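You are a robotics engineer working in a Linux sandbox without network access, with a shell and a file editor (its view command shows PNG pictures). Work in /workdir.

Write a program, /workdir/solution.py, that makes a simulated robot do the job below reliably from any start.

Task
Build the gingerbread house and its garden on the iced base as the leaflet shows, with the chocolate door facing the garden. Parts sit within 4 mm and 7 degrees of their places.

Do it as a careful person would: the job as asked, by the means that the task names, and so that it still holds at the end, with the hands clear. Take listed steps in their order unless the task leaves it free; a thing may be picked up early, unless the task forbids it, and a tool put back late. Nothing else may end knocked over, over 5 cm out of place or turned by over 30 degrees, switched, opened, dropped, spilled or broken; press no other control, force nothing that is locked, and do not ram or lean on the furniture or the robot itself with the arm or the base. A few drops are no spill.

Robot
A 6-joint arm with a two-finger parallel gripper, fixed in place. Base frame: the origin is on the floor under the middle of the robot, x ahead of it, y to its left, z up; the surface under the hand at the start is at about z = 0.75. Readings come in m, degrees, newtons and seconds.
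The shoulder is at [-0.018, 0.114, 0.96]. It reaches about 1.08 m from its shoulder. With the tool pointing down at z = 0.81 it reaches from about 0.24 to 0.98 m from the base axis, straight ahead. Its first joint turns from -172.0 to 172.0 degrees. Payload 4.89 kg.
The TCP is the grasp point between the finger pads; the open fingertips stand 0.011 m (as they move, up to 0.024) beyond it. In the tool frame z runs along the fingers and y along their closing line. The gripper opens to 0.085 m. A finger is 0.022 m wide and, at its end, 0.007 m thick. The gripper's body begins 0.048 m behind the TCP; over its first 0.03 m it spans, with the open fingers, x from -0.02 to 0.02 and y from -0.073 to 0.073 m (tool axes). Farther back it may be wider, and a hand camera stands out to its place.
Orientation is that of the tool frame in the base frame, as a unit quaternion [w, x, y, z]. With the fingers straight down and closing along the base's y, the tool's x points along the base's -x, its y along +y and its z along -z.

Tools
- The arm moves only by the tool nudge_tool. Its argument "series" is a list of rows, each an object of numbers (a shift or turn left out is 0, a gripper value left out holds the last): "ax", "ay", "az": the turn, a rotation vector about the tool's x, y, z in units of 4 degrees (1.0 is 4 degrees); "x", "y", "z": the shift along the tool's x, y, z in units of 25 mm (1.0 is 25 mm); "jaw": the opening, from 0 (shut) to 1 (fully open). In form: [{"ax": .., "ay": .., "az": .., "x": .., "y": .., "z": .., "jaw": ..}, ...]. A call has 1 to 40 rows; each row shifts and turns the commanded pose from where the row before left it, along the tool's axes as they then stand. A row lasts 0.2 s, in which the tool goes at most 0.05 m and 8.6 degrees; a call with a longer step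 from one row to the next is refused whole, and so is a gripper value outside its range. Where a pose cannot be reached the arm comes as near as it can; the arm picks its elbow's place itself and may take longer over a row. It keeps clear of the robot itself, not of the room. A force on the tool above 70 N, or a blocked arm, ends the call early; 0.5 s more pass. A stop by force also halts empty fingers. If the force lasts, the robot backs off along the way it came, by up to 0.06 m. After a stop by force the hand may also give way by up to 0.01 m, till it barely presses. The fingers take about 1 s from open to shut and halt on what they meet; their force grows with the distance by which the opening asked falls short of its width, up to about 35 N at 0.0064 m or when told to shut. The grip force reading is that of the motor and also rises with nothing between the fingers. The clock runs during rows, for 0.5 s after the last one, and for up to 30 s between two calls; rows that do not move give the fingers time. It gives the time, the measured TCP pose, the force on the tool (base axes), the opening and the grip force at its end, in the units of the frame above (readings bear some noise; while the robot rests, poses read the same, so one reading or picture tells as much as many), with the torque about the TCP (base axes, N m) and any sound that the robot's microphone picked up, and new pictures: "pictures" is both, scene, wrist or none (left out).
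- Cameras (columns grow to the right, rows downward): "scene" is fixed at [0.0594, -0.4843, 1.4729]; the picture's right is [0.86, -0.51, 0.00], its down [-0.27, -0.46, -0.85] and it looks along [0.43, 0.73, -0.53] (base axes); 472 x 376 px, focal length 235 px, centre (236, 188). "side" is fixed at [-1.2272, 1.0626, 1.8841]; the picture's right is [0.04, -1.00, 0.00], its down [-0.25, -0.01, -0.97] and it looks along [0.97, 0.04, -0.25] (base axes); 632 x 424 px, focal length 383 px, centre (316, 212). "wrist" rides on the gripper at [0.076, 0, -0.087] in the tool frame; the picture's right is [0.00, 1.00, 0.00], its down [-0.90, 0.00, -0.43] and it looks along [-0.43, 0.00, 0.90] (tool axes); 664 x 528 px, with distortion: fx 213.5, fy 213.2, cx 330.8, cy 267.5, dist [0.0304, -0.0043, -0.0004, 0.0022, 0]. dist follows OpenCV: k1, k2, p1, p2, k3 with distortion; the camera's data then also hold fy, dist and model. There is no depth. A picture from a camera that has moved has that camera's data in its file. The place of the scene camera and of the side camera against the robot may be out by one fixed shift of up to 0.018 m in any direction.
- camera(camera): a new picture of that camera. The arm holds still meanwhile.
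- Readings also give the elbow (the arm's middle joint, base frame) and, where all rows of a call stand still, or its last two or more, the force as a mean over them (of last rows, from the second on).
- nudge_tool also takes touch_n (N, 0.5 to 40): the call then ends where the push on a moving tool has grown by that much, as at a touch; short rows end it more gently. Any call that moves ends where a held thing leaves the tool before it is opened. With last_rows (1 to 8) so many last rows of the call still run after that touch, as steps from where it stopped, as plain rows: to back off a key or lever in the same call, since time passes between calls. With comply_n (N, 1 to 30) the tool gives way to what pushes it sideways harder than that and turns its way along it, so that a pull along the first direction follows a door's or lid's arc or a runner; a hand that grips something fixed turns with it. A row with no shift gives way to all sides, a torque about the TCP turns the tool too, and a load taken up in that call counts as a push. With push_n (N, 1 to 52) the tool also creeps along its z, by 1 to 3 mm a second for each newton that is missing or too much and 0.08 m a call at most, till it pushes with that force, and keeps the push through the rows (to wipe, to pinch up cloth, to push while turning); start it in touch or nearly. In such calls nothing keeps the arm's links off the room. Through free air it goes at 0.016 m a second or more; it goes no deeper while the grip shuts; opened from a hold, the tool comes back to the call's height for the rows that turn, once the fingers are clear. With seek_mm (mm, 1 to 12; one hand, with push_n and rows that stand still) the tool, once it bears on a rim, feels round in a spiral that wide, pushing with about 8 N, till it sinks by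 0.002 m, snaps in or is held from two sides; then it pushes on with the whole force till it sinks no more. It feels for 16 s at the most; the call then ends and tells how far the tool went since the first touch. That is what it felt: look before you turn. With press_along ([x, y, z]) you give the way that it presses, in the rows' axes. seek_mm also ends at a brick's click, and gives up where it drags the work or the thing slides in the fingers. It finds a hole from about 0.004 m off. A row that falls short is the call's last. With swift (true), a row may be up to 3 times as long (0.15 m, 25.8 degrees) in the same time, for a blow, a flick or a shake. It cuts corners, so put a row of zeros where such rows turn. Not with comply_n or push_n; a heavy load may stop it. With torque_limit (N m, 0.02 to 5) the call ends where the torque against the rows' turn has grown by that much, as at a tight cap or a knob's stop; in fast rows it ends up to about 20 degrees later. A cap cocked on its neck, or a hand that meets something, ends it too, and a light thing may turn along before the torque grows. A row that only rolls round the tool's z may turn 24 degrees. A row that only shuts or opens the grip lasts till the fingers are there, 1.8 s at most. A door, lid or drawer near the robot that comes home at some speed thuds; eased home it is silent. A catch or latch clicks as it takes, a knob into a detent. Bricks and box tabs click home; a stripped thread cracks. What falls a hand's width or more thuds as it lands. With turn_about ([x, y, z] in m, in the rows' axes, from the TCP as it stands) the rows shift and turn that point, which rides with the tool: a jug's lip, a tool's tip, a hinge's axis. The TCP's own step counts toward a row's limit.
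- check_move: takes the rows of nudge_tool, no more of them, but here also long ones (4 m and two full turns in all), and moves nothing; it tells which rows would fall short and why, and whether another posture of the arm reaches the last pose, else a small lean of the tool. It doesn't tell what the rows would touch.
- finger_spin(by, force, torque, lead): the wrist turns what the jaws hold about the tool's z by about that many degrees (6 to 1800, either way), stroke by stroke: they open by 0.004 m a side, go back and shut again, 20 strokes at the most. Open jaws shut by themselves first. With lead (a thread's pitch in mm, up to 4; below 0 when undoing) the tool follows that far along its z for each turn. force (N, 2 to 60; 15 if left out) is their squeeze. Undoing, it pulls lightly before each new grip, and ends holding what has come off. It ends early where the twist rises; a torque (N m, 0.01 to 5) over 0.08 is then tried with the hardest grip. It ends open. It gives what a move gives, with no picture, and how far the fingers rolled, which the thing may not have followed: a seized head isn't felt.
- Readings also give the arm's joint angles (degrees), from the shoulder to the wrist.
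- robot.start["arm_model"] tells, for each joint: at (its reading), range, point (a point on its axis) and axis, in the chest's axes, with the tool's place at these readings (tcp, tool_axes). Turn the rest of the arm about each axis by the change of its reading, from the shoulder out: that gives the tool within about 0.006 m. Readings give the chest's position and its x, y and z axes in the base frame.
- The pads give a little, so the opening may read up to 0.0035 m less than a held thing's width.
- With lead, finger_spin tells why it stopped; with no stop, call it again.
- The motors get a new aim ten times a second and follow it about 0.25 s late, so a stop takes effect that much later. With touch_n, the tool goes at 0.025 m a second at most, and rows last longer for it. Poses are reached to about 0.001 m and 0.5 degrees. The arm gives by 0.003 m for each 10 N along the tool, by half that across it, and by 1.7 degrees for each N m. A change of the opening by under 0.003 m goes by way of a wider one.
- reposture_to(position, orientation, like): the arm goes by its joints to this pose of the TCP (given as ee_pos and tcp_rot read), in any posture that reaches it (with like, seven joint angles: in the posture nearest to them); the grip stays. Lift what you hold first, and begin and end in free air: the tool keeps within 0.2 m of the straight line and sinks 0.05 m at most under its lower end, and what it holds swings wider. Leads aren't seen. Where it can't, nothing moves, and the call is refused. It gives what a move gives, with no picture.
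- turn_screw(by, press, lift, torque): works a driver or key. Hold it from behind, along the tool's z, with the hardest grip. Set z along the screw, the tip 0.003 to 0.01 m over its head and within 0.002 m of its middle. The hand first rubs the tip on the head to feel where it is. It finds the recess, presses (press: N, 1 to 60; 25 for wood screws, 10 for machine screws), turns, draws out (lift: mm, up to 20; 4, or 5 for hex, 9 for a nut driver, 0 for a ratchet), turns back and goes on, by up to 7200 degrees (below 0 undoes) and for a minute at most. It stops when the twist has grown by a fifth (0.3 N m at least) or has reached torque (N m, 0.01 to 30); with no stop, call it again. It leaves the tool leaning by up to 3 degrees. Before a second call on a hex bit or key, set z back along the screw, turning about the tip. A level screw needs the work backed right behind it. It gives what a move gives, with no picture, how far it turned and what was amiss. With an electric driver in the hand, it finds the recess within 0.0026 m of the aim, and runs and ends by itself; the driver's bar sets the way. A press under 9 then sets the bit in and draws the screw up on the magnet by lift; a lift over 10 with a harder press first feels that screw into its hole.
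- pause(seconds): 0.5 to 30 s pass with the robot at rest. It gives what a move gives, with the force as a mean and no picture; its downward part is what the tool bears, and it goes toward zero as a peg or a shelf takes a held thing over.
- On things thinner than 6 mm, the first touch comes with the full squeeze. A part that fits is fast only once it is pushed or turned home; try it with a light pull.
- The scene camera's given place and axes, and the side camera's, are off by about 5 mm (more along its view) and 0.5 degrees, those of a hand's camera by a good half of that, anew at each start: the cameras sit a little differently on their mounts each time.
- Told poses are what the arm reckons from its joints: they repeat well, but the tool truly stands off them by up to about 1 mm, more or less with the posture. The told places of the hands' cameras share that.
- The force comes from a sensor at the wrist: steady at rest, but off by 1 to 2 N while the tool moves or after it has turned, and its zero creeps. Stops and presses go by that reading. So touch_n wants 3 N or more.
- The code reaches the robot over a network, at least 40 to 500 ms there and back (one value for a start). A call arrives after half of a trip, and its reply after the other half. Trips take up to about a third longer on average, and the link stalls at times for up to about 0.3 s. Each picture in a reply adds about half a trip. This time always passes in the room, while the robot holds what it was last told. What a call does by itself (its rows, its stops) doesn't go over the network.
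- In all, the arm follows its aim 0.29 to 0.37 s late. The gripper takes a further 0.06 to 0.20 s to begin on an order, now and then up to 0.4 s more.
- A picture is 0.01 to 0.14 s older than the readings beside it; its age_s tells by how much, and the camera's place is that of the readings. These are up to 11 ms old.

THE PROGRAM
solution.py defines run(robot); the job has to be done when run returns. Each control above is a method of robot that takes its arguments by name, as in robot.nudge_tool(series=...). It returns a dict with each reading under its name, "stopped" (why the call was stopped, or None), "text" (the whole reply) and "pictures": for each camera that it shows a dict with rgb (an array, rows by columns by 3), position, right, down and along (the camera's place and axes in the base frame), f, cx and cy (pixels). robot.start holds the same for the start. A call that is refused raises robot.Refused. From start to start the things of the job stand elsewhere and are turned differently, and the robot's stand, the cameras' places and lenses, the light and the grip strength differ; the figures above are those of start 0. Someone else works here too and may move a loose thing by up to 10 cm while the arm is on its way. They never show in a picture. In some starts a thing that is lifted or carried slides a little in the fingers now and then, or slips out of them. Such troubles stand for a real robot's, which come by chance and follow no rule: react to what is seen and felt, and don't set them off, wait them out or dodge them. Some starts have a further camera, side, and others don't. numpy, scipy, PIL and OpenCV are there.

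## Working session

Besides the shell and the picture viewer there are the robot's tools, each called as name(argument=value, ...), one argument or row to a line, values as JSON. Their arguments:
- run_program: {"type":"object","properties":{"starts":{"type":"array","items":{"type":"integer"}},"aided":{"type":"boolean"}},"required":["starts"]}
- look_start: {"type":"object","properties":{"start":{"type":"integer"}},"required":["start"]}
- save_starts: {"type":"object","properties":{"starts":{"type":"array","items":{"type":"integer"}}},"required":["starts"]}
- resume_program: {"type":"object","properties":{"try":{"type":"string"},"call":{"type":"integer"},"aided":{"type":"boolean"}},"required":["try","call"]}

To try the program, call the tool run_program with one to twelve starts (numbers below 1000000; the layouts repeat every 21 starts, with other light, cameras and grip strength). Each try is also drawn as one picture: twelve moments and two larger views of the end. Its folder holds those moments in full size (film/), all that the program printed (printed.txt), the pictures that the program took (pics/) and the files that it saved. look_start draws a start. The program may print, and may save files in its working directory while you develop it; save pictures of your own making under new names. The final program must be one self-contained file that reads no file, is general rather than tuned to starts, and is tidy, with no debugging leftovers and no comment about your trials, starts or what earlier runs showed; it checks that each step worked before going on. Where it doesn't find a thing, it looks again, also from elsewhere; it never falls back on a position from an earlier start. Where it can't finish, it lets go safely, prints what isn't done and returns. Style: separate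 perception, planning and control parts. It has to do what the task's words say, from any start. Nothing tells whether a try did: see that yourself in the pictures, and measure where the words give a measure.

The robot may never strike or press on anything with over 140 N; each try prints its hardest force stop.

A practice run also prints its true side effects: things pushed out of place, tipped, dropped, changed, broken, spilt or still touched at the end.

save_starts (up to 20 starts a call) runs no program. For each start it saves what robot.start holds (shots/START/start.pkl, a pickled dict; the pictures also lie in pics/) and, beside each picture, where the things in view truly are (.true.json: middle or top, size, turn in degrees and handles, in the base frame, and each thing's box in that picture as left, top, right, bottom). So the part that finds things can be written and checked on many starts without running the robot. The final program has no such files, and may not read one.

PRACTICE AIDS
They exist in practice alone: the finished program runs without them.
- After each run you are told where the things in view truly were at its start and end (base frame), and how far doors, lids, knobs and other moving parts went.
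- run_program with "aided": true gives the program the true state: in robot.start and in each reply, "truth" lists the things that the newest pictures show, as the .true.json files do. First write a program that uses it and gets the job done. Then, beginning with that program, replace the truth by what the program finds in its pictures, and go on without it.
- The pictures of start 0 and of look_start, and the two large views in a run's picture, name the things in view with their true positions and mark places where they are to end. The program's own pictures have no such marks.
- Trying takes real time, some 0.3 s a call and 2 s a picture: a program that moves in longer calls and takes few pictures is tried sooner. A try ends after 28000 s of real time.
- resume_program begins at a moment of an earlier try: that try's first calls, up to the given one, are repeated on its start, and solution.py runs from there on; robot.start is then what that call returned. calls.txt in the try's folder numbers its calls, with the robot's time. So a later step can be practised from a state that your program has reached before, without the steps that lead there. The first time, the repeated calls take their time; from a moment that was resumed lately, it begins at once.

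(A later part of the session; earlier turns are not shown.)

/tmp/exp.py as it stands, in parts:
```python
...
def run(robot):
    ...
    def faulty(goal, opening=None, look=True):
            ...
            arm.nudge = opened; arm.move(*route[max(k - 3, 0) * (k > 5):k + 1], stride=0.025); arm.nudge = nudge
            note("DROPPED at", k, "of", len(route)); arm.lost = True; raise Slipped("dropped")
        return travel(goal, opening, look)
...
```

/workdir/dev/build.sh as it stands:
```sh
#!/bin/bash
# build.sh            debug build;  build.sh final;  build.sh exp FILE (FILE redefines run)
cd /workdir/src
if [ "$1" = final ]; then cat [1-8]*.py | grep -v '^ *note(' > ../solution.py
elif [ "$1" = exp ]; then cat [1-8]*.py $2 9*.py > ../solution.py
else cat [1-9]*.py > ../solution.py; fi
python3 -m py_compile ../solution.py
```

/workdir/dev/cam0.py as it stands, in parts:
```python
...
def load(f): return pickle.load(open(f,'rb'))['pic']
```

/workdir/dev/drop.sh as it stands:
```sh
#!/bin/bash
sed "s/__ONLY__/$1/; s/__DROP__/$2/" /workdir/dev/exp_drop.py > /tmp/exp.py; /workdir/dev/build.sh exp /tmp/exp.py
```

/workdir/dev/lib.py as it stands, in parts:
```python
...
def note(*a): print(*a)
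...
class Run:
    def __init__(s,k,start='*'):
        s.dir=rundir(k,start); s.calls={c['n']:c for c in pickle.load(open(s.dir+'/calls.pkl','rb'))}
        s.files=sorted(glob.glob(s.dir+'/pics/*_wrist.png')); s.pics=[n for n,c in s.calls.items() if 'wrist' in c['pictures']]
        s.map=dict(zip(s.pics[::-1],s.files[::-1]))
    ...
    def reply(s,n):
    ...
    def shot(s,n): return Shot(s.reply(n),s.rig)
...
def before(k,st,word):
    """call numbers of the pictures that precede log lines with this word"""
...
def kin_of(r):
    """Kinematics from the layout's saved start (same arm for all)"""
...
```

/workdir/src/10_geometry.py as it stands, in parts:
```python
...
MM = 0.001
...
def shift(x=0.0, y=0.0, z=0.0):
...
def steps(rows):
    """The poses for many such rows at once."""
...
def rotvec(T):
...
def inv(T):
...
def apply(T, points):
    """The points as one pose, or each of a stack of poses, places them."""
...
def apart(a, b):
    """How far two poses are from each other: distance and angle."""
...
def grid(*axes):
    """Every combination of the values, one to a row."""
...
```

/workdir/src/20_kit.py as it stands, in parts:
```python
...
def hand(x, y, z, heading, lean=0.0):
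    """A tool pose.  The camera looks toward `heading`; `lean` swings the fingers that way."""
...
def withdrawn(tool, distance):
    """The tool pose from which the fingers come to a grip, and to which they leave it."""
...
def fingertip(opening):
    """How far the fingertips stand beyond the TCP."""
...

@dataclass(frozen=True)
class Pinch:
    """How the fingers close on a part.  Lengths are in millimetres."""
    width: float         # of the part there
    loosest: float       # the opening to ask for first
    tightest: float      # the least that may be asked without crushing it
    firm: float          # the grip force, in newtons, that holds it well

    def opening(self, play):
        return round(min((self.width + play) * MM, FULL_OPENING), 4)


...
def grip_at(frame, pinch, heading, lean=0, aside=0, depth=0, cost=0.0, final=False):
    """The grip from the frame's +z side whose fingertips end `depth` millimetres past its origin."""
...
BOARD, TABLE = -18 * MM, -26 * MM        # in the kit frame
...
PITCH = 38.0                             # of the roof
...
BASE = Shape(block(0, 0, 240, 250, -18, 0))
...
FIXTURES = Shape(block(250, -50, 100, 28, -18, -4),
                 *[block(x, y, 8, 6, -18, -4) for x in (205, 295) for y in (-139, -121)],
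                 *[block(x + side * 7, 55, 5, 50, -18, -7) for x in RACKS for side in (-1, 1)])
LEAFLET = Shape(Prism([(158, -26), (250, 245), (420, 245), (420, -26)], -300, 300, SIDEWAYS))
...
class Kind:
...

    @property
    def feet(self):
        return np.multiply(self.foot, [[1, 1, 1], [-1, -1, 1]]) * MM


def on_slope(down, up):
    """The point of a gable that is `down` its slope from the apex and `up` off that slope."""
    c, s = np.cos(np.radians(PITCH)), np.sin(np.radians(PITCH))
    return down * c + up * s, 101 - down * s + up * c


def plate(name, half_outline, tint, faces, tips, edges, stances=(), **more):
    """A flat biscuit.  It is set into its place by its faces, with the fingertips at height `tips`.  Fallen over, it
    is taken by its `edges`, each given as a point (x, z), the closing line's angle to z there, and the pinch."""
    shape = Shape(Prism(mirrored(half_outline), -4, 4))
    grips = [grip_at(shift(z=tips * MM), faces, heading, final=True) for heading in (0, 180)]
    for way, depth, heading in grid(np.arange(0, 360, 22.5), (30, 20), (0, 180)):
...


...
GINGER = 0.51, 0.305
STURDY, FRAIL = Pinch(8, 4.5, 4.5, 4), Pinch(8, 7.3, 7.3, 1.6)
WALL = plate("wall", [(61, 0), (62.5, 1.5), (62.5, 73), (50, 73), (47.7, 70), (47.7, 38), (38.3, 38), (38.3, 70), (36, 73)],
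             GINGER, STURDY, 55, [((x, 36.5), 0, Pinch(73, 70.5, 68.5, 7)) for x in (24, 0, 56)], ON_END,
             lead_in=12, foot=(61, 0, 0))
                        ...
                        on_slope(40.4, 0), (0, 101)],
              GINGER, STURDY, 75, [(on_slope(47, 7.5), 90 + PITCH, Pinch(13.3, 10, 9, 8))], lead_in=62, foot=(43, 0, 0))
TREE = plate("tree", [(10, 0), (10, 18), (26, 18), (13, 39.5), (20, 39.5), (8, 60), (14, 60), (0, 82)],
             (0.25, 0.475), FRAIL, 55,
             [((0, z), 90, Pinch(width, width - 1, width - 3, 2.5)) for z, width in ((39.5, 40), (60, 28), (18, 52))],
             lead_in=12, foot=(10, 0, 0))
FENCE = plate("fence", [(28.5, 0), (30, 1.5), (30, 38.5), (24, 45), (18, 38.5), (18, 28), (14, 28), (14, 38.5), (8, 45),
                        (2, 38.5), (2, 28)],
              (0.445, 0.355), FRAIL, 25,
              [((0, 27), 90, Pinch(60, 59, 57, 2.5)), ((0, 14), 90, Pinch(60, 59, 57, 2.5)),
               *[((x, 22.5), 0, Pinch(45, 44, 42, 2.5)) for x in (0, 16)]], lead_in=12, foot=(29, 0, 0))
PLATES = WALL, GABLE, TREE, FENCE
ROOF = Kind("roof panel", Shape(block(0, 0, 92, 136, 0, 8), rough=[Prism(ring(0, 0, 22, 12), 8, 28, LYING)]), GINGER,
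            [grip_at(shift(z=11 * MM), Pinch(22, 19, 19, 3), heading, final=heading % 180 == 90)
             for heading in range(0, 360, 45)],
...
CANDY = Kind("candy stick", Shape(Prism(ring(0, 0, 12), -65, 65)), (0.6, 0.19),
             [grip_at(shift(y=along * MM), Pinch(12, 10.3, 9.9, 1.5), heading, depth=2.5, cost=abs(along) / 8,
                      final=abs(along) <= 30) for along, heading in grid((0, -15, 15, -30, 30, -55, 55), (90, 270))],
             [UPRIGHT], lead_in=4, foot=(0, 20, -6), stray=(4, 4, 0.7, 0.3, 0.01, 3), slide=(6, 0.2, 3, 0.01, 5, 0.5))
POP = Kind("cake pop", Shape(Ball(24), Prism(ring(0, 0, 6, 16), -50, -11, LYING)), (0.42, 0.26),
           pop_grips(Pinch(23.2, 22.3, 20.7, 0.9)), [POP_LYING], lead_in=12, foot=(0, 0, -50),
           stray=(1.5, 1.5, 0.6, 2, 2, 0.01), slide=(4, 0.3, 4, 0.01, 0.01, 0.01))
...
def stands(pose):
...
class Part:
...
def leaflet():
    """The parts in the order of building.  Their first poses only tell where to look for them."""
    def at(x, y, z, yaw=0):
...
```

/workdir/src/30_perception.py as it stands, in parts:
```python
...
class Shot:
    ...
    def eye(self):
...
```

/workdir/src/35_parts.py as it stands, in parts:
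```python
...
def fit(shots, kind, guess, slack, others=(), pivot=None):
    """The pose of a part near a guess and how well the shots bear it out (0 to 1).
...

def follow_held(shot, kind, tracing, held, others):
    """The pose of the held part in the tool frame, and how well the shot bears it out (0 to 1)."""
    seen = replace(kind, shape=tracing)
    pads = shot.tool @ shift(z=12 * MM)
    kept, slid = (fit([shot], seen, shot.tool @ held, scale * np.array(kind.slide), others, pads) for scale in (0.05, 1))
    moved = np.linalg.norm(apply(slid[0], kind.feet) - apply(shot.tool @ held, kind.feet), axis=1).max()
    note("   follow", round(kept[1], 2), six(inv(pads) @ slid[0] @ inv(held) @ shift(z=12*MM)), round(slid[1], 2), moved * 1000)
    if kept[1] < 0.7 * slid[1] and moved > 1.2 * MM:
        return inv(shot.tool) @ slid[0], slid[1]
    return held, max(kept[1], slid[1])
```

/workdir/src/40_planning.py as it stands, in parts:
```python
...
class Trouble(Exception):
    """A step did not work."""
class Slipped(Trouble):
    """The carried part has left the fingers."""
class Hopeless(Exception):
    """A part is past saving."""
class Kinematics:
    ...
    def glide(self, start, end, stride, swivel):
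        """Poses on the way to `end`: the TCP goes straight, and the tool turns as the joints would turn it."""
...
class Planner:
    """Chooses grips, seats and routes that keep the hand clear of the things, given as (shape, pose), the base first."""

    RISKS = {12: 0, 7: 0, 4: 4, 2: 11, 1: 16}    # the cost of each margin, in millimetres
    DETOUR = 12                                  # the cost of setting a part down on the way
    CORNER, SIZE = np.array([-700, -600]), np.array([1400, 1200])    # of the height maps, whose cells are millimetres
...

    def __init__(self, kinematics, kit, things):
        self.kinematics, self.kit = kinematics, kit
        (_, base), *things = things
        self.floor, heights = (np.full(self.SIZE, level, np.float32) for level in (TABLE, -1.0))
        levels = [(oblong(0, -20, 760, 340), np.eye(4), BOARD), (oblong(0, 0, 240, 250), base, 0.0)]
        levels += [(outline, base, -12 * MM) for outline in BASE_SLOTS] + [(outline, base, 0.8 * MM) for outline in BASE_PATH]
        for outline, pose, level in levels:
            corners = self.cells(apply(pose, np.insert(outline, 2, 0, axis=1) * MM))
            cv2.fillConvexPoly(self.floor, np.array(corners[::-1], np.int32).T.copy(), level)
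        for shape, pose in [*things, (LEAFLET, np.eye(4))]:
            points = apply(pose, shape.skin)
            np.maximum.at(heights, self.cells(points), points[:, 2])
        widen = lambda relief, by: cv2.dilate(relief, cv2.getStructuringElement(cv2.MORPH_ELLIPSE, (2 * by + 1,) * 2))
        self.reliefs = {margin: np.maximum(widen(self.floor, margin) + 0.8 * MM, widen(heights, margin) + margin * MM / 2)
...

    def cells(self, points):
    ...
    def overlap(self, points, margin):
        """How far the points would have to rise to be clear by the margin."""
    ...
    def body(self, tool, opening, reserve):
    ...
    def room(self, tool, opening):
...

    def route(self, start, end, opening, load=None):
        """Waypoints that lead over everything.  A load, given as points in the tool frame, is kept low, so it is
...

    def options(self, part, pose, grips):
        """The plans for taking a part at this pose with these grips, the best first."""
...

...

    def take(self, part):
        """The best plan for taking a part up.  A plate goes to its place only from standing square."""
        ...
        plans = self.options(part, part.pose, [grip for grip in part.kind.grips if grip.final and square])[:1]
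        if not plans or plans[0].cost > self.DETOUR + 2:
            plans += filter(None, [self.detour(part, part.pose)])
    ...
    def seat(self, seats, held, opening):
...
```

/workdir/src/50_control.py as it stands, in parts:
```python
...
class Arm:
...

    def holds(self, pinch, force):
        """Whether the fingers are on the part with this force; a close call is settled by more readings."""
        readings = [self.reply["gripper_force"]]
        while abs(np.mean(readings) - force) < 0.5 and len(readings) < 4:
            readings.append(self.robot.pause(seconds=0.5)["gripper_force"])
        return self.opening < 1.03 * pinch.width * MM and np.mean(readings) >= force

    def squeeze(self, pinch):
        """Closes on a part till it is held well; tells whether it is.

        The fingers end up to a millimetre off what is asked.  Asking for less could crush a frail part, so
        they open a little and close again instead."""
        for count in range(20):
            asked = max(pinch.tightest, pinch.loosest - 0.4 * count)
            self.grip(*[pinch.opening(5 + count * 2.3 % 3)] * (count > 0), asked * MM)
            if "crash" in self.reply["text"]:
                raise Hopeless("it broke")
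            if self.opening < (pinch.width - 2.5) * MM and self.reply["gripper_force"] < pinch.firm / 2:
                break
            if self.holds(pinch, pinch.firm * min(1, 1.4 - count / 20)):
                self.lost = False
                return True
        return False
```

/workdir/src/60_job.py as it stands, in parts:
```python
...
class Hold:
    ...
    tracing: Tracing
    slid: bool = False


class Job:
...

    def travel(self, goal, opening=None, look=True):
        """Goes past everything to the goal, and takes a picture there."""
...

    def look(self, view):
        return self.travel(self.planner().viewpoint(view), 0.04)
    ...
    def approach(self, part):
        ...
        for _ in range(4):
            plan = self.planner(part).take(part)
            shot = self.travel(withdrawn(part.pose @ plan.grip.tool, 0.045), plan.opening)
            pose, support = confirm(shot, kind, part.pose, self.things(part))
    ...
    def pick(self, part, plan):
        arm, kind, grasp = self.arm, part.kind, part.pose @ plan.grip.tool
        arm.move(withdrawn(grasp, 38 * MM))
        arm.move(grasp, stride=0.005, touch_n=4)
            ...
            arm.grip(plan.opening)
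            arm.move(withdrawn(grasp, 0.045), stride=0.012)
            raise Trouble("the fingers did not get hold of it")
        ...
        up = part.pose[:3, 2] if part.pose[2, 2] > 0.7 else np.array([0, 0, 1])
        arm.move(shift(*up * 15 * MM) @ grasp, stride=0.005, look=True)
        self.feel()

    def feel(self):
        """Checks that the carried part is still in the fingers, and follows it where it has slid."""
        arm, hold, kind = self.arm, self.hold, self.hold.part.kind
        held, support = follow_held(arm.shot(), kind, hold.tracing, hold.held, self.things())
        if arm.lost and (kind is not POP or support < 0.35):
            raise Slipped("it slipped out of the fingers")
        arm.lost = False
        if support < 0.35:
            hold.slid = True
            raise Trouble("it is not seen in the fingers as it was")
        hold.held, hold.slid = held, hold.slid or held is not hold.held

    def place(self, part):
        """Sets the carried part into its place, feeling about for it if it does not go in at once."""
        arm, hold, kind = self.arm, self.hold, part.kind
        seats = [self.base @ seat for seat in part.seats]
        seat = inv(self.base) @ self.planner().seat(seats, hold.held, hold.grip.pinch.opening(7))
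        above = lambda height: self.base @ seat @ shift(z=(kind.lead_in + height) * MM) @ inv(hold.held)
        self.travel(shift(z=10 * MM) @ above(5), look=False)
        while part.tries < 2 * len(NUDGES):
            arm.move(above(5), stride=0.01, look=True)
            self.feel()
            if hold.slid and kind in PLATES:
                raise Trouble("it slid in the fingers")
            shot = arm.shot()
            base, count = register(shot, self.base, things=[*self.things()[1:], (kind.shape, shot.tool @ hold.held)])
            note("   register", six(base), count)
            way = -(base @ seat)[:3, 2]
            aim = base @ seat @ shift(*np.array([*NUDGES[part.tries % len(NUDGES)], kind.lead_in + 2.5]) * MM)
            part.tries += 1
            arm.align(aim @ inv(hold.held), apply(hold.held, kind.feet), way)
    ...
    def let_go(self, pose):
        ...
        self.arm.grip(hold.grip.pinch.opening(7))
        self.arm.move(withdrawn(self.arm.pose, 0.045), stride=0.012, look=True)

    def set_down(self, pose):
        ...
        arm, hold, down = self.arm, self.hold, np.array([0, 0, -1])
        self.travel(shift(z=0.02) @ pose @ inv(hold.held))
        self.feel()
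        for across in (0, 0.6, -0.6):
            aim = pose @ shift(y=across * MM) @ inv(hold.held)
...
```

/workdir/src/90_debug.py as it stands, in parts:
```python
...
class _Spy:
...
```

```bash
cd /workdir && cp -r src /tmp/src_025 && cat > /tmp/e.py <<'E'
import re
def sub(f,a,b,count=1):
    s=open('/workdir/src/'+f).read()
    assert s.count(a)>=1,(f,a[:60])
    assert count==0 or s.count(a)==count,(f,a[:60],s.count(a))
    open('/workdir/src/'+f,'w').write(s.replace(a,b))
def swap(f,start,end,new):
    """replace from the line that begins with start up to (not including) end"""
    s=open('/workdir/src/'+f).read()
    assert s.count(start)==1,(f,start,s.count(start))
    i=s.index(start); j=len(s) if end is None else s.index(end,i+len(start))
    open('/workdir/src/'+f,'w').write(s[:i]+new+s[j:])
E
cp /tmp/e.py dev/ed.py; cd dev; cat > /tmp/t.py <<'E'
from ed import *
k='20_kit.py'
swap(k,'@dataclass(frozen=True)\nclass Pinch','    def opening(self','''@dataclass(frozen=True)
class Pinch:
    """How the fingers close on a part.  Lengths are in millimetres."""
    width: float         # of the part there
    asked: float         # the opening to ask for; less could crush the part
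    snug: float          # the widest opening at which it is held well
    firm: float = 0.0    # the least grip force, in newtons, with which it is

''')
sub(k,'''with the fingertips at height `tips`.  Fallen over, it
    is taken''','''with the fingertips at one of the heights `tips`, the
    lower the better.  Fallen over, it is taken''')
sub(k,'''    grips = [grip_at(shift(z=tips * MM), faces, heading, final=True) for heading in (0, 180)]''',
'''    grips = [grip_at(shift(z=tip * MM), faces, heading, cost=(tip - tips[0]) / 2.5, final=True)
             for tip, heading in grid(tips, (0, 180))]''')
sub(k,'STURDY, FRAIL = Pinch(8, 4.5, 4.5, 4), Pinch(8, 7.3, 7.3, 1.6)','STURDY, FRAIL = Pinch(8, 4.5, 8.3, 4), Pinch(8, 7.3, 8.3, 1.6)')
sub(k,'STURDY, 55, [((x, 36.5), 0, Pinch(73, 70.5, 68.5, 7))','STURDY, (33, 40, 46, 50, 55), [((x, 36.5), 0, Pinch(73, 66.5, 73, 2.5))')
sub(k,'STURDY, 75, [(on_slope(47, 7.5), 90 + PITCH, Pinch(13.3, 10, 9, 8))]','STURDY, (59, 67, 75), [(on_slope(47, 7.5), 90 + PITCH, Pinch(13.3, 9.5, 13.6, 5))]')
sub(k,'FRAIL, 55,','FRAIL, (42, 48, 55),')
sub(k,'Pinch(width, width - 1, width - 3, 2.5)','Pinch(width, width - 3, width, 1.6)')
sub(k,'FRAIL, 25,','FRAIL, (17, 25),')
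sub(k,'Pinch(60, 59, 57, 2.5)','Pinch(60, 56.5, 60, 1.6)',2)
sub(k,'Pinch(45, 44, 42, 2.5)','Pinch(45, 42, 45, 1.6)')
sub(k,'Pinch(22, 19, 19, 3)','Pinch(22, 19, 22.6, 3)')
sub(k,'Pinch(12, 10.3, 9.9, 1.5)','Pinch(12, 10.1, 12.3, 1.5)')
sub(k,'Pinch(23.2, 22.3, 20.7, 0.9)','Pinch(23.2, 21.8, 22.4)')

c='50_control.py'
swap(c,'    def holds(self',None,'''    def holds(self, pinch, force):
        """Whether the fingers are on the part with this force; a close call is settled by more readings."""
        readings = [self.reply["gripper_force"]]
        while force and abs(np.mean(readings) - force) < 0.5 and len(readings) < 4:
            readings.append(self.robot.pause(seconds=0.5)["gripper_force"])
        return self.opening <= pinch.snug * MM and np.mean(readings) >= force

    def squeeze(self, pinch):
        """Closes on a part till it is held well; tells whether it is.

        The fingers end up to a millimetre off what is asked.  Asking for less could crush a frail part, so
        they open a little and close again instead."""
        for count in range(12):
            self.grip(*[pinch.opening(4 + count * 2.3 % 3)] * (count > 0), pinch.asked * MM)
            if "crash" in self.reply["text"]:
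                raise Hopeless("it broke")
            if self.opening < (pinch.width - 2.5) * MM and self.reply["gripper_force"] < pinch.firm / 2:
                break
            if self.holds(pinch, pinch.firm * min(1, 1.4 - count / 15)):
                self.lost = False
                return True
        return False
''')

p='40_planning.py'
sub(p,'''        (_, base), *things = things
''','''        (_, base), _, *things = things
''')
sub(p,'(shape, pose), the base first."""','(shape, pose), the base and\n    the fixtures first."""')
sub(p,'''        for shape, pose in [*things, (LEAFLET, np.eye(4))]:
            points = apply(pose, shape.skin)
            np.maximum.at(heights, self.cells(points), points[:, 2])
''','''        for shape, pose in [*things, (LEAFLET, np.eye(4))]:
            points = apply(pose, shape.skin)
            np.maximum.at(heights, self.cells(points), points[:, 2])
''')
sub(p,'''        for outline, pose, level in levels:
''','''        levels += [(fixture.corners / MM, np.eye(4), fixture.far) for fixture in FIXTURES.solids]
        for outline, pose, level in levels:
''')
swap(p,'    def route(self','    def options(self','''    def route(self, start, end, opening, load=None, clearance=10 * MM):
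        """Waypoints that lead over everything.  A load, given as points in the tool frame, is kept low, so it is
        rather taken round things than over them."""
        stride, swivel, margin = (20 * MM, 6.5, 12) if load is None else (7 * MM, 4, 7)
        line = inv(self.kit) @ np.array([self.kit @ start, *self.kinematics.glide(self.kit @ start, self.kit @ end, stride, swivel)])
        share = np.linspace(0, 1, len(line))[:, None]
        scale = min(1.0, apart(start, end)[0] / 0.25)
        ways = [steps(np.c_[3 * share * (1 - share) * ((1 - share) * a + share * b) * scale / MM, 0 * share * a]) @ line
                for a, b in product(self.BENDS, self.BENDS)]
        run = lambda way: np.r_[0, np.linalg.norm(np.diff(way[:, :2, 3], axis=0), axis=1).cumsum()]

        def cost(way):
            if load is None:
                return run(way)[-1]
            points = apply(way, load[::7])
            heights = points[..., 2].min(1) + self.overlap(points, 12) - BOARD
            off_board = np.maximum(-0.15 - points[..., 1].mean(1), 0)
            return np.diff(run(way)) @ (1 + (heights + 3 * off_board)[1:] / 0.03)

        for way in sorted(ways, key=cost)[:60]:
            needs = []
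            for tool in way:
                points = self.body(tool, opening, 0)
                if points is None:
                    break
                points = points if load is None else np.vstack([points, apply(tool, load)])
                needs.append(tool[2, 3] + self.overlap(points, margin) + clearance)
            else:
                if load is None:
                    way[:, 2, 3] = np.maximum(way[:, 2, 3], max(needs))
                    return [*way[:-1:2], way[-1], end]
                needs[0], needs[-1] = max(needs[0], start[2, 3]), max(needs[-1], end[2, 3])
                way[:, 2, 3] = (maximum_filter1d(needs, 3) - 2 * np.abs(run(way)[:, None] - run(way))).max(1)
                return [*way, end]
        raise Trouble("there is no way there")

''')
swap(p,'    def take(self','        if not plans or plans[0]','''    def take(self, part, seats):
        """The best plan for taking a part up.  A plate goes to its place only from standing square."""
        square = part.kind not in PLATES or stands(part.pose)
        plans = self.options(part, part.pose, [grip for grip in part.kind.grips if grip.final and square])[:8]
        for plan in plans:
            margin = max(self.room(seat @ plan.grip.tool, plan.grip.pinch.opening(7)) for seat in seats)
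            plan.cost += self.RISKS.get(margin, 30) / 2
        plans = sorted(plans, key=lambda plan: plan.cost)[:1]
''')
sub(p,'plans[0].cost > self.DETOUR + 2','plans[0].cost > self.DETOUR + 8')
sub(p,'DETOUR = 12 ','DETOUR = 16 ')

j='60_job.py'
swap(j,'    def travel(self','    def look(self','''    def travel(self, goal, opening):
        """Takes the empty hand past everything to the goal, and a picture there."""
        arm = self.arm
        route = self.planner().route(arm.pose, goal, round(max(arm.opening, opening), 3))
        if not arm.move(*route, stride=0.045, opening=opening, look=True):
            raise Trouble("the arm was stopped on its way")
        return arm.shot()

    def carry(self, pose):
        """Takes the held part to this pose: low, slowly, and with a look at it every few centimetres."""
        arm, hold, kind = self.arm, self.hold, self.hold.part.kind
        square = kind in PLATES and hold.grip.pinch.width == 8
        for _ in range(8):
            held = hold.held
            route = self.planner().route(arm.pose, pose @ inv(held), round(arm.opening, 3), apply(held, kind.shape.skin),
                                         (2 if square else 6) * MM)
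            for leg in np.array_split(route, len(route) // (6 if square else 18) + 1):
                arrived = arm.move(*leg, stride=0.012, touch_n=5, look=True)
                self.feel()
                if not arrived or hold.held is not held:
                    break
            else:
                return
        raise Trouble("it could not be carried there")

''')
sub(j,'self.planner(part).take(part)','self.planner(part).take(part, [self.base @ seat for seat in part.seats])')
sub(j,'''        self.travel(shift(z=10 * MM) @ above(5), look=False)
        while part.tries < 2 * len(NUDGES):
            arm.move(above(5), stride=0.01, look=True)
            self.feel()
            if hold.slid and kind in PLATES:
                raise Trouble("it slid in the fingers")
''','''        self.carry(above(5) @ hold.held)
        for again in range(2 * len(NUDGES)):
            if again:
                arm.move(above(5), stride=0.01, look=True)
                self.feel()
''')
sub(j,'''        self.travel(shift(z=0.02) @ pose @ inv(hold.held))
        self.feel()
''','''        self.carry(shift(z=0.016) @ pose)
''')
sub(j,'shift(*up * 15 * MM)','shift(*up * 14 * MM)')
sub(j,'''self.travel(withdrawn(part.pose @ plan.grip.tool, 0.045), plan.opening)''','''self.travel(withdrawn(part.pose @ plan.grip.tool, 0.055), plan.opening)''')
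sub(j,'withdrawn(grasp, 38 * MM)','withdrawn(grasp, 48 * MM)')
sub(j,'withdrawn(grasp, 0.045)','withdrawn(grasp, 0.055)')
sub(j,'withdrawn(self.arm.pose, 0.045)','withdrawn(self.arm.pose, 0.055)')
E
python3 - < /tmp/t.py; cat > /tmp/t.py <<'E'
from lib import *
import time
for st in (106,107,111):
    r=Run(25,st); kin=kin_of(None); parts=leaflet()
    for i,p in enumerate(parts):
        if p.kind is POP: continue
        th=[(BASE,np.eye(4)),(FIXTURES,np.eye(4))]+[(q.kind.shape,q.pose) for q in parts if q is not p and not q.missing]
        t=time.time(); pl=Planner(kin,r.kit,th); plan=pl.take(p,p.seats); t1=time.time()-t
        held=inv(plan.grip.tool); seat=pl.seat(p.seats,held,plan.grip.pinch.opening(7))
        sq=p.kind in PLATES
        route=np.array(pl.route(shift(z=.014)@p.pose@plan.grip.tool,seat@shift(z=(p.kind.lead_in+5)*MM)@plan.grip.tool,plan.grip.pinch.width*MM,apply(held,p.kind.shape.skin),(2 if sq else 6)*MM))
        low=apply(route@held,p.kind.shape.skin)[...,2].min(1)*1000
        print(i,p.kind.name,'tip',round((plan.grip.tool[2,3]-fingertip(plan.grip.pinch.width*MM))*1000),plan.opening,round(plan.cost,1),plan.rest is not None,pl.room(p.pose@plan.grip.tool,plan.opening),pl.room(seat@plan.grip.tool,plan.grip.pinch.opening(7)),len(route),round(t1,1),round(time.time()-t,1),low[::3].round().astype(int) if st==106 else '')
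        p.pose=seat
E
python3 - < /tmp/t.py
```

```text
0 wall tip 33 0.015 2.6 False 7 12 34 1.0 1.4 [-4  3  3  3  3  3  3  3  3  4  4  5]
1 wall tip 55 0.015 15.4 False 4 12 29 0.8 1.1 [ -4  -4  -4 -15  -5   3   3   3   3   5]
2 gable tip 59 0.015 2.6 False 7 12 44 0.7 1.3 [-4 -4 -4 -4  3 21 56 67 67 66 66 66 66 67 67]
3 gable tip 59 0.02 0.1 False 12 12 50 0.6 1.4 [-4 -4 -4 -4 -4 -4  3  3 13 19 19 13 16 44 66 66 67]
4 roof panel tip 11 0.034 0.1 False 12 12 47 0.7 1.4 [-4  8  8  8  8  8  8  8  7  7  7 41 71 67 63 65]
5 roof panel tip 11 0.034 0.1 False 12 12 46 0.2 0.7 [ -4 -10 -10 -10 -11 -11  -6  -3  -3  -3  -2  16  40  49  61  56]
6 candy stick tip -2 0.024 6.4 False 12 2 48 0.5 0.9 [   3    3    3    3    7    7    7    7   24   60   71   88  109  110  116  116]
7 tree tip 48 0.02 10.5 False 7 1 43 0.4 0.8 [ -4  -4 -15   3   3   3   5   5   3   3   7  19  21   4   5]
8 tree tip 48 0.02 10.5 False 12 1 27 0.4 0.7 [ -4  -4 -15 -15 -15 -15  -5   3   5]
11 fence tip 17 0.02 2.1 False 12 4 56 0.4 0.8 [ -4  -4  -4  -4  -4  -1 -15 -15 -15   3   3   3   3   3   3   3   4   4   5]
12 fence tip 17 0.02 2.1 False 12 4 46 0.4 0.8 [ -4  -4  -1  -1  -1  -1  -1  -1  -6 -15 -15   3   3   3  15   5]
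0 wall tip 33 0.015 2.6 False 7 12 34 0.7 1.4 
1 wall tip 55 0.015 15.4 False 4 12 29 1.0 1.6 
2 gable tip 59 0.015 2.6 False 7 12 44 0.7 1.3 
3 gable tip 59 0.02 0.1 False 12 12 50 0.4 0.9 
4 roof panel tip 11 0.034 0.1 False 12 12 47 0.4 1.0 
5 roof panel tip 11 0.034 0.1 False 12 12 46 0.7 1.7 
6 candy stick tip -2 0.024 6.4 False 12 2 48 0.8 1.3 
7 tree tip 48 0.02 10.5 False 7 1 43 0.4 0.8 
8 tree tip 48 0.02 10.5 False 12 1 27 0.4 0.7 
11 fence tip 17 0.02 2.1 False 12 4 56 0.4 0.8 
12 fence tip 17 0.02 2.1 False 12 4 46 0.3 0.7 
0 wall tip 33 0.015 2.6 False 7 12 34 0.6 0.9 
1 wall tip 55 0.015 15.4 False 4 12 29 0.6 0.9 
2 gable tip 59 0.015 2.6 False 7 12 44 0.4 0.8 
3 gable tip 59 0.02 0.1 False 12 12 50 0.3 0.8 
4 roof panel tip 11 0.034 0.1 False 12 12 47 0.3 0.8 
5 roof panel tip 11 0.034 0.1 False 12 12 46 0.3 0.7 
6 candy stick tip -2 0.024 6.4 False 12 2 48 0.5 0.9 
7 tree tip 48 0.02 10.5 False 7 1 43 0.4 0.8 
8 tree tip 48 0.02 10.5 False 12 1 27 0.5 0.8 
11 fence tip 17 0.02 2.1 False 12 4 56 0.4 0.9 
12 fence tip 17 0.02 2.1 False 12 4 46 0.4 0.9 
```

```bash
cd /workdir/dev; cat > /tmp/t.py <<'E'
from ed import *
p='40_planning.py'
sub(p,'''@dataclass
class Plan:''','''def legs(route, length):
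    """The route in pieces of about this length; a degree of turning counts as a millimetre and a half."""
    progress = np.cumsum([0, *(np.dot(apart(a, b), [1, 1.5 * MM]) for a, b in pairwise(route))])
    pieces = progress * np.ceil(progress[-1] / length) // (progress[-1] + MM)
    return np.split(np.array(route), np.flatnonzero(np.diff(pieces)) + 1)


@dataclass
class Plan:''')
sub(p,'''            return np.diff(run(way)) @ (1 + (heights + 3 * off_board)[1:] / 0.03)
''','''            return np.diff(run(way)) @ (1 + (heights + 3 * off_board)[1:] / 0.03) + 5 * np.diff(run(way)).max()
''')
sub('60_job.py','np.array_split(route, len(route) // (6 if square else 18) + 1)','legs(route, 0.04 if square else 0.12)')
E
python3 - < /tmp/t.py; cat > /tmp/t.py <<'E'
from lib import *
import time
for st in (106,):
    r=Run(25,st); kin=kin_of(None); parts=leaflet()
    for i,p in enumerate(parts):
        if p.kind is POP: p.pose=p.seats[0]; p.missing=False; continue
        th=[(BASE,np.eye(4)),(FIXTURES,np.eye(4))]+[(q.kind.shape,q.pose) for q in parts if q is not p and not q.missing]
        t=time.time(); pl=Planner(kin,r.kit,th); plan=pl.take(p,p.seats); t1=time.time()-t
        held=inv(plan.grip.tool); seat=pl.seat(p.seats,held,plan.grip.pinch.opening(7))
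        sq=p.kind in PLATES
        route=np.array(pl.route(shift(z=.014)@p.pose@plan.grip.tool,seat@shift(z=(p.kind.lead_in+5)*MM)@plan.grip.tool,plan.grip.pinch.width*MM,apply(held,p.kind.shape.skin),(2 if sq else 6)*MM))
        L=legs(route,0.04 if sq else 0.12)
        print(i,p.kind.name,len(L),[tuple((apply(l[-1]@held,p.kind.shape.skin).min(0)*[0,0,1000]+(l[-1][:3,3]*[1000,1000,0])).round().astype(int).tolist()) for l in L])
        if p.kind in (TREE,FENCE,CANDY):
            print([(round((g.tool[2,3]-fingertip(g.pinch.width*MM))*1000),[pl.room(s@g.tool,g.pinch.opening(o)) for o in (7,4) for s in p.seats]) for g in p.kind.grips if g.final][::2])
        p.pose=seat
E
python3 - < /tmp/t.py
```

```text
0 wall 6 [(-145, 53, -11), (-117, 51, 3), (-75, 48, 3), (-41, 46, 3), (1, 43, 4), (43, 40, 5)]
1 wall 5 [(-191, 52, -4), (-158, 49, -4), (-124, 47, 3), (-83, 43, 3), (-43, 40, 5)]
2 gable 12 [(-255, 51, -4), (-229, 45, -4), (-203, 40, -4), (-177, 34, -4), (-157, 30, 3), (-138, 26, 13), (-124, 23, 40), (-105, 19, 66), (-79, 14, 67), (-52, 8, 66), (-26, 3, 67), (0, -3, 67)]
3 gable 14 [(-298, 57, -4), (-273, 60, -4), (-239, 66, -4), (-210, 73, -4), (-178, 85, -4), (-157, 94, 3), (-133, 106, 3), (-108, 119, 16), (-90, 125, 19), (-69, 127, 7), (-55, 124, 34), (-46, 120, 55), (-25, 106, 66), (0, 83, 67)]
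4 roof panel 5 [(-118, -132, 8), (-19, -139, 7), (50, -106, 30), (73, -48, 66), (69, 40, 56)]
5 roof panel 4 [(-251, -69, -11), (-183, -28, -3), (-126, 6, 20), (-69, 40, 56)]
6 candy stick 5 [(196, -93, 3), (141, -56, 7), (103, -30, 60), (54, 3, 109), (0, 40, 112)]
[(-2, [2, 2, 1, 1]), (-2, [2, 2, 1, 1]), (-2, [2, 2, 1, 1]), (-2, [2, 2, 1, 1]), (-2, [2, 2, 1, 1])]
7 tree 13 [(181, 37, -4), (170, 18, -4), (155, 2, -15), (142, -8, 3), (121, -25, 3), (96, -40, 8), (70, -54, 11), (42, -65, 14), (14, -72, 21), (-5, -75, 21), (-32, -74, 4), (-57, -68, 3), (-86, -50, 5)]
[(42, [0, 0, 1, 1]), (48, [1, 1, 2, 2]), (55, [2, 2, 4, 4])]
8 tree 9 [(214, 45, -4), (197, 26, -4), (186, 11, -4), (169, -11, -15), (153, -32, -15), (142, -44, 3), (125, -57, 3), (108, -62, 3), (86, -50, 5)]
[(42, [0, 0, 1, 1]), (48, [1, 1, 2, 2]), (55, [2, 2, 4, 4])]
11 fence 14 [(269, 33, -4), (253, 11, -4), (234, -9, -1), (216, -24, -1), (189, -45, -1), (167, -60, -1), (135, -78, 4), (111, -90, 12), (85, -101, 13), (60, -109, 3), (27, -116, 3), (-5, -118, 4), (-35, -114, 4), (-62, -103, 5)]
[(17, [4, 4, 4, 4]), (25, [7, 7, 7, 7])]
12 fence 13 [(302, 43, -4), (279, 22, -4), (261, 5, -1), (244, -14, -1), (226, -33, -1), (209, -51, -1), (185, -75, -1), (173, -85, -15), (156, -99, 3), (132, -112, 3), (109, -118, 3), (85, -116, 3), (62, -103, 5)]
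[(17, [4, 4, 4, 4]), (25, [7, 7, 7, 7])]
```

```bash
cd /workdir/dev; cat > /tmp/t.py <<'E'
from ed import *
sub('20_kit.py','FRAIL, (42, 48, 55),','FRAIL, (55,),')
swap('35_parts.py','def follow_held(',None,'''def follow_held(shot, kind, tracing, held, others):
    """The pose of the held part in the tool frame, and how well the shot bears it out (0 to 1).

    The simplest account is believed unless another is clearly better: it has not moved, it has sunk, it has turned too."""
    seen, pose = replace(kind, shape=tracing), shot.tool @ held
    pads, slide = shot.tool @ shift(z=12 * MM), np.array(kind.slide)
    best = held, fit([shot], seen, pose, 0.08 * slide, others, pads)[1]
    for slack, pivot, least in (((0.2, 0.2, 10, 0.1, 0.1, 0.1), shift(*pads[:3, 3]), 1.5), (3 * slide, pads, 3)):
        if best[1] > 0.75:
            break
        slid, support = fit([shot], seen, pose, slack, others, pivot)
        moved = np.linalg.norm(apply(slid, kind.feet) - apply(pose, kind.feet), axis=1).max()
        note("   follow", round(best[1], 2), six(inv(pads) @ slid @ inv(held) @ shift(z=12*MM)), round(support, 2), moved * 1000)
        if support > best[1] + 0.25 and moved > least * MM:
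            best = inv(shot.tool) @ slid, support
    return best
''')
j='60_job.py'
sub(j,'''    slid: bool = False
''','''
    @property
    def square(self):
        """Whether it is a plate that is held by its faces."""
        return self.part.kind in PLATES and abs(self.grip.tool[1, 1]) > 0.9

    @property
    def slide(self):
        """How it has moved since it was gripped, in the tool frame."""
        return self.held @ self.grip.tool
''')
sub(j,'''        square = kind in PLATES and hold.grip.pinch.width == 8
''','')
sub(j,'(2 if square else 6)','(2 if hold.square else 6)')
sub(j,'0.04 if square else','0.04 if hold.square else')
swap(j,'    def feel(self)','    def place(self','''    def feel(self):
        """Checks that the carried part is still in the fingers, and follows it where it has slid."""
        arm, hold, kind = self.arm, self.hold, self.hold.part.kind
        for _ in range(4):
            held, support = follow_held(arm.shot(), kind, hold.tracing, hold.held, self.things())
            if arm.lost and (kind is not POP or support < 0.35):
                raise Slipped("it slipped out of the fingers")
            arm.lost = False
            if support < 0.35:
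                raise Trouble("it is not seen in the fingers as it was")
            moved, hold.held = held is not hold.held, held
            if not (moved and hold.square and hold.slide[2, 3] > 2.5 * MM):
                break
            gap = -self.planner().overlap(apply(arm.pose @ held, kind.shape.skin), 1)
            if gap > 6 * MM:
                break
            self.regrip(gap)

    def regrip(self, gap):
        """Stands a plate that has slid on what is just under it, and takes it anew as deep as before."""
        arm, hold, pinch = self.arm, self.hold, self.hold.grip.pinch
        note("   regrip", gap * 1000, six(hold.slide))
        pose = shift(z=-max(gap, 0)) @ arm.pose @ hold.held
        arm.advance([0, 0, -max(gap, 0) - 2 * MM], stride=0.002, touch_n=3)
        arm.grip(pinch.opening(3))
        arm.advance((pose @ hold.grip.tool - arm.pose)[:3, 3], stride=0.005, touch_n=4)
        arm.lost = not arm.squeeze(pinch)
        hold.held = inv(hold.grip.tool)

''')
sub(j,'''            if again:
''','''            if hold.square and abs(rotvec(hold.slide)[1]) > 1.5:
                raise Trouble("it turned in the fingers")
            if again:
''')
E
python3 - < /tmp/t.py; grep -n "slid\b\|tries" ../src/60_job.py; ./drop.sh "[0,1,2,3]" "[]"
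```

```text
174:        """Checks that the carried part is still in the fingers, and follows it where it has slid."""
192:        """Stands a plate that has slid on what is just under it, and takes it anew as deep as before."""
219:            aim = base @ seat @ shift(*np.array([*NUDGES[part.tries % len(NUDGES)], kind.lead_in + 2.5]) * MM)
220:            part.tries += 1
```

run_program(
  starts=[106,108,110],
  aided=true,
)

```text
start 106: the program crashed; ended at 19 s after 5 calls; force stops 0; side effects: none; picture: runs/026_start106/film.png
truly, at the start (base frame, m): gingerbread wall middle [0.552, 0.53, 0.794], turned -135.0 degrees; door gable middle [0.483, 0.599, 0.808], turned -135.0 degrees; roof panel middle [0.424, 0.424, 0.772], turned 135.0 degrees; biscuit tree middle [0.806, 0.276, 0.799], turned -135.0 degrees; biscuit fence middle [0.873, 0.209, 0.78], turned -135.0 degrees; cake pop middle [0.558, 0.193, 0.766], turned -113.0 degrees; gingerbread wall middle [0.52, 0.562, 0.794], turned -135.0 degrees; plain gable middle [0.449, 0.633, 0.808], turned -135.0 degrees; roof panel middle [0.336, 0.513, 0.772], turned 135.0 degrees; biscuit tree middle [0.838, 0.244, 0.799], turned -135.0 degrees; biscuit fence middle [0.905, 0.177, 0.78], turned -135.0 degrees; cake pop middle [0.8, 0.317, 0.766], turned 134.0 degrees; candy stick middle [0.725, 0.095, 0.77], turned 45.0 degrees; grey pastry board middle [0.626, 0.35, 0.761], turned -45.0 degrees; iced base middle [0.64, 0.364, 0.767], turned -45.0 degrees
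truly, at the end (base frame, m): gingerbread wall middle [0.552, 0.53, 0.794], turned -135.0 degrees; door gable middle [0.483, 0.599, 0.808], turned -135.0 degrees; roof panel middle [0.424, 0.424, 0.772], turned 135.0 degrees; biscuit tree middle [0.806, 0.276, 0.799], turned -135.0 degrees; biscuit fence middle [0.873, 0.209, 0.78], turned -135.0 degrees; cake pop middle [0.558, 0.193, 0.766], turned -113.0 degrees; gingerbread wall middle [0.52, 0.562, 0.794], turned -135.0 degrees; plain gable middle [0.449, 0.633, 0.808], turned -135.0 degrees; roof panel middle [0.336, 0.513, 0.772], turned 135.0 degrees; biscuit tree middle [0.838, 0.244, 0.799], turned -135.0 degrees; biscuit fence middle [0.905, 0.177, 0.78], turned -135.0 degrees; cake pop middle [0.8, 0.317, 0.766], turned 134.0 degrees; candy stick middle [0.725, 0.095, 0.77], turned 45.0 degrees; iced base middle [0.64, 0.364, 0.767], turned -45.0 degrees; grey pastry board middle [0.626, 0.35, 0.761], turned -45.0 degrees; gingerbread leaflet middle [0.855, 0.587, 0.883], turned -34.0 degrees
Traceback (most recent call last):
  File "solution.py", line 1735, in run
    try: _run(spy)
         ~~~~^^^^^
  File "solution.py", line 1688, in run
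    if part.missing: job.search(part)
                     ~~~~~~~~~~^^^^^^
  File "solution.py", line 1454, in search
    wide = self.look(hand(x, y + 0.02, max(height, 0.14), 90))
  File "solution.py", line 1413, in look
    return self.travel(self.planner().viewpoint(view), 0.04)
           ~~~~~~~~~~~^^^^^^^^^^^^^^^^^^^^^^^^^^^^^^^^^^^^^^
  File "solution.py", line 1684, in faulty
    return travel(goal, opening, look)
TypeError: Job.travel() takes 3 positional arguments but 4 were given

start 108: the program crashed; ended at 24 s after 6 calls; force stops 0; side effects: none; picture: runs/026_start108/film.png
truly, at the start (base frame, m): gingerbread wall middle [0.481, 0.53, 0.794], turned -135.0 degrees; door gable middle [0.413, 0.599, 0.808], turned -135.0 degrees; roof panel middle [0.354, 0.424, 0.772], turned 135.0 degrees; biscuit tree middle [0.735, 0.276, 0.799], turned -135.0 degrees; biscuit fence middle [0.803, 0.209, 0.78], turned -135.0 degrees; cake pop middle [0.806, 0.336, 0.763], turned -21.0 degrees; gingerbread wall middle [0.449, 0.562, 0.794], turned -135.0 degrees; plain gable middle [0.378, 0.633, 0.808], turned -135.0 degrees; roof panel middle [0.265, 0.513, 0.772], turned 135.0 degrees; biscuit tree middle [0.767, 0.244, 0.799], turned -135.0 degrees; biscuit fence middle [0.834, 0.177, 0.78], turned -135.0 degrees; cake pop middle [0.732, 0.131, 0.791], turned 135.0 degrees; candy stick middle [0.654, 0.095, 0.77], turned 45.0 degrees
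truly, at the end (base frame, m): gingerbread wall middle [0.481, 0.53, 0.794], turned -135.0 degrees; door gable middle [0.413, 0.599, 0.808], turned -135.0 degrees; roof panel middle [0.354, 0.424, 0.772], turned 135.0 degrees; cake pop middle [0.806, 0.336, 0.763], turned -21.0 degrees; gingerbread wall middle [0.449, 0.562, 0.794], turned -135.0 degrees; plain gable middle [0.378, 0.633, 0.808], turned -135.0 degrees; roof panel middle [0.265, 0.513, 0.772], turned 135.0 degrees; biscuit tree middle [0.767, 0.244, 0.799], turned -135.0 degrees; biscuit fence middle [0.834, 0.177, 0.78], turned -135.0 degrees; iced base middle [0.569, 0.364, 0.767], turned -45.0 degrees; grey pastry board middle [0.555, 0.35, 0.761], turned -45.0 degrees; gingerbread leaflet middle [0.739, 0.625, 0.883], turned -39.0 degrees
Traceback (most recent call last):
  File "solution.py", line 1735, in run
    try: _run(spy)
         ~~~~^^^^^
  File "solution.py", line 1688, in run
    if part.missing: job.search(part)
                     ~~~~~~~~~~^^^^^^
  File "solution.py", line 1454, in search
    wide = self.look(hand(x, y + 0.02, max(height, 0.14), 90))
  File "solution.py", line 1413, in look
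    return self.travel(self.planner().viewpoint(view), 0.04)
           ~~~~~~~~~~~^^^^^^^^^^^^^^^^^^^^^^^^^^^^^^^^^^^^^^
  File "solution.py", line 1684, in faulty
    return travel(goal, opening, look)
TypeError: Job.travel() takes 3 positional arguments but 4 were given

start 110: the program crashed; ended at 20 s after 5 calls; force stops 0; side effects: none; picture: runs/026_start110/film.png
truly, at the start (base frame, m): gingerbread wall middle [0.481, 0.53, 0.794], turned -135.0 degrees; door gable middle [0.413, 0.599, 0.808], turned -135.0 degrees; roof panel middle [0.354, 0.424, 0.772], turned 135.0 degrees; biscuit tree middle [0.735, 0.276, 0.799], turned -135.0 degrees; cake pop middle [0.676, 0.265, 0.766], turned 129.0 degrees; gingerbread wall middle [0.449, 0.562, 0.794], turned -135.0 degrees; plain gable middle [0.378, 0.633, 0.808], turned -135.0 degrees; roof panel middle [0.265, 0.513, 0.772], turned 135.0 degrees; biscuit tree middle [0.767, 0.244, 0.799], turned -135.0 degrees; biscuit fence middle [0.834, 0.177, 0.78], turned -135.0 degrees; cake pop middle [0.533, 0.161, 0.766], turned -94.0 degrees; candy stick middle [0.654, 0.095, 0.77], turned 45.0 degrees; grey pastry board middle [0.555, 0.35, 0.761], turned -45.0 degrees; iced base middle [0.569, 0.364, 0.767], turned -45.0 degrees
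truly, at the end (base frame, m): gingerbread wall middle [0.481, 0.53, 0.794], turned -135.0 degrees; door gable middle [0.413, 0.599, 0.808], turned -135.0 degrees; roof panel middle [0.354, 0.424, 0.772], turned 135.0 degrees; cake pop middle [0.676, 0.265, 0.766], turned 129.0 degrees; gingerbread wall middle [0.449, 0.562, 0.794], turned -135.0 degrees; plain gable middle [0.378, 0.633, 0.808], turned -135.0 degrees; roof panel middle [0.265, 0.513, 0.772], turned 135.0 degrees; cake pop middle [0.533, 0.161, 0.766], turned -94.0 degrees; iced base middle [0.569, 0.364, 0.767], turned -45.0 degrees; grey pastry board middle [0.555, 0.35, 0.761], turned -45.0 degrees; gingerbread leaflet middle [0.77, 0.589, 0.883], turned -54.0 degrees
Traceback (most recent call last):
  File "solution.py", line 1735, in run
    try: _run(spy)
         ~~~~^^^^^
  File "solution.py", line 1688, in run
    if part.missing: job.search(part)
                     ~~~~~~~~~~^^^^^^
  File "solution.py", line 1454, in search
    wide = self.look(hand(x, y + 0.02, max(height, 0.14), 90))
  File "solution.py", line 1413, in look
    return self.travel(self.planner().viewpoint(view), 0.04)
           ~~~~~~~~~~~^^^^^^^^^^^^^^^^^^^^^^^^^^^^^^^^^^^^^^
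  File "solution.py", line 1684, in faulty
    return travel(goal, opening, look)
TypeError: Job.travel() takes 3 positional arguments but 4 were given
```

```bash
cd /workdir/dev; cat > exp_drop.py <<'E'

_ONLY, _DROP = __ONLY__, __DROP__
def run(robot):
    job = Job(robot); arm = job.arm
    rng = np.random.default_rng(int(np.asarray(robot.start['pictures']['wrist']['rgb'], np.int64).sum()))
    todo = set(_DROP); carry = job.carry
    def faulty(pose):
        hold = job.hold
        if job.parts.index(hold.part) in todo:
            todo.discard(job.parts.index(hold.part))
            route = job.planner().route(arm.pose, pose @ inv(hold.held), round(arm.opening, 3), apply(hold.held, hold.part.kind.shape.skin), 12 * MM)
            k = int(rng.integers(2, len(route) * 2 // 3))
            arm.move(*route[:k], stride=0.025)
            arm.grip(hold.grip.pinch.opening(3.2)); arm.move(shift(z=0.05) @ route[k + 2], stride=0.01)
            note("DROPPED at", k, "of", len(route)); arm.lost = True; raise Slipped("dropped")
        return carry(pose)
    job.carry = faulty
    job.find_base()
    for part in job.parts:
        if part.missing: job.search(part)
    for i in _ONLY:
        part = job.parts[i]; note("=====", part.kind.name)
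        try: job.install(part)
        except (Trouble, Hopeless) as e:
            note("FAILED", e); print("failed", i, e)
            if job.hold: job.free_hand()
            if i < 6: break
    job.look(hand(0, -0.1, 0.17, 90, 10))
E
./drop.sh "[0,1,2,3]" "[]"
```

```text
(no output)
```

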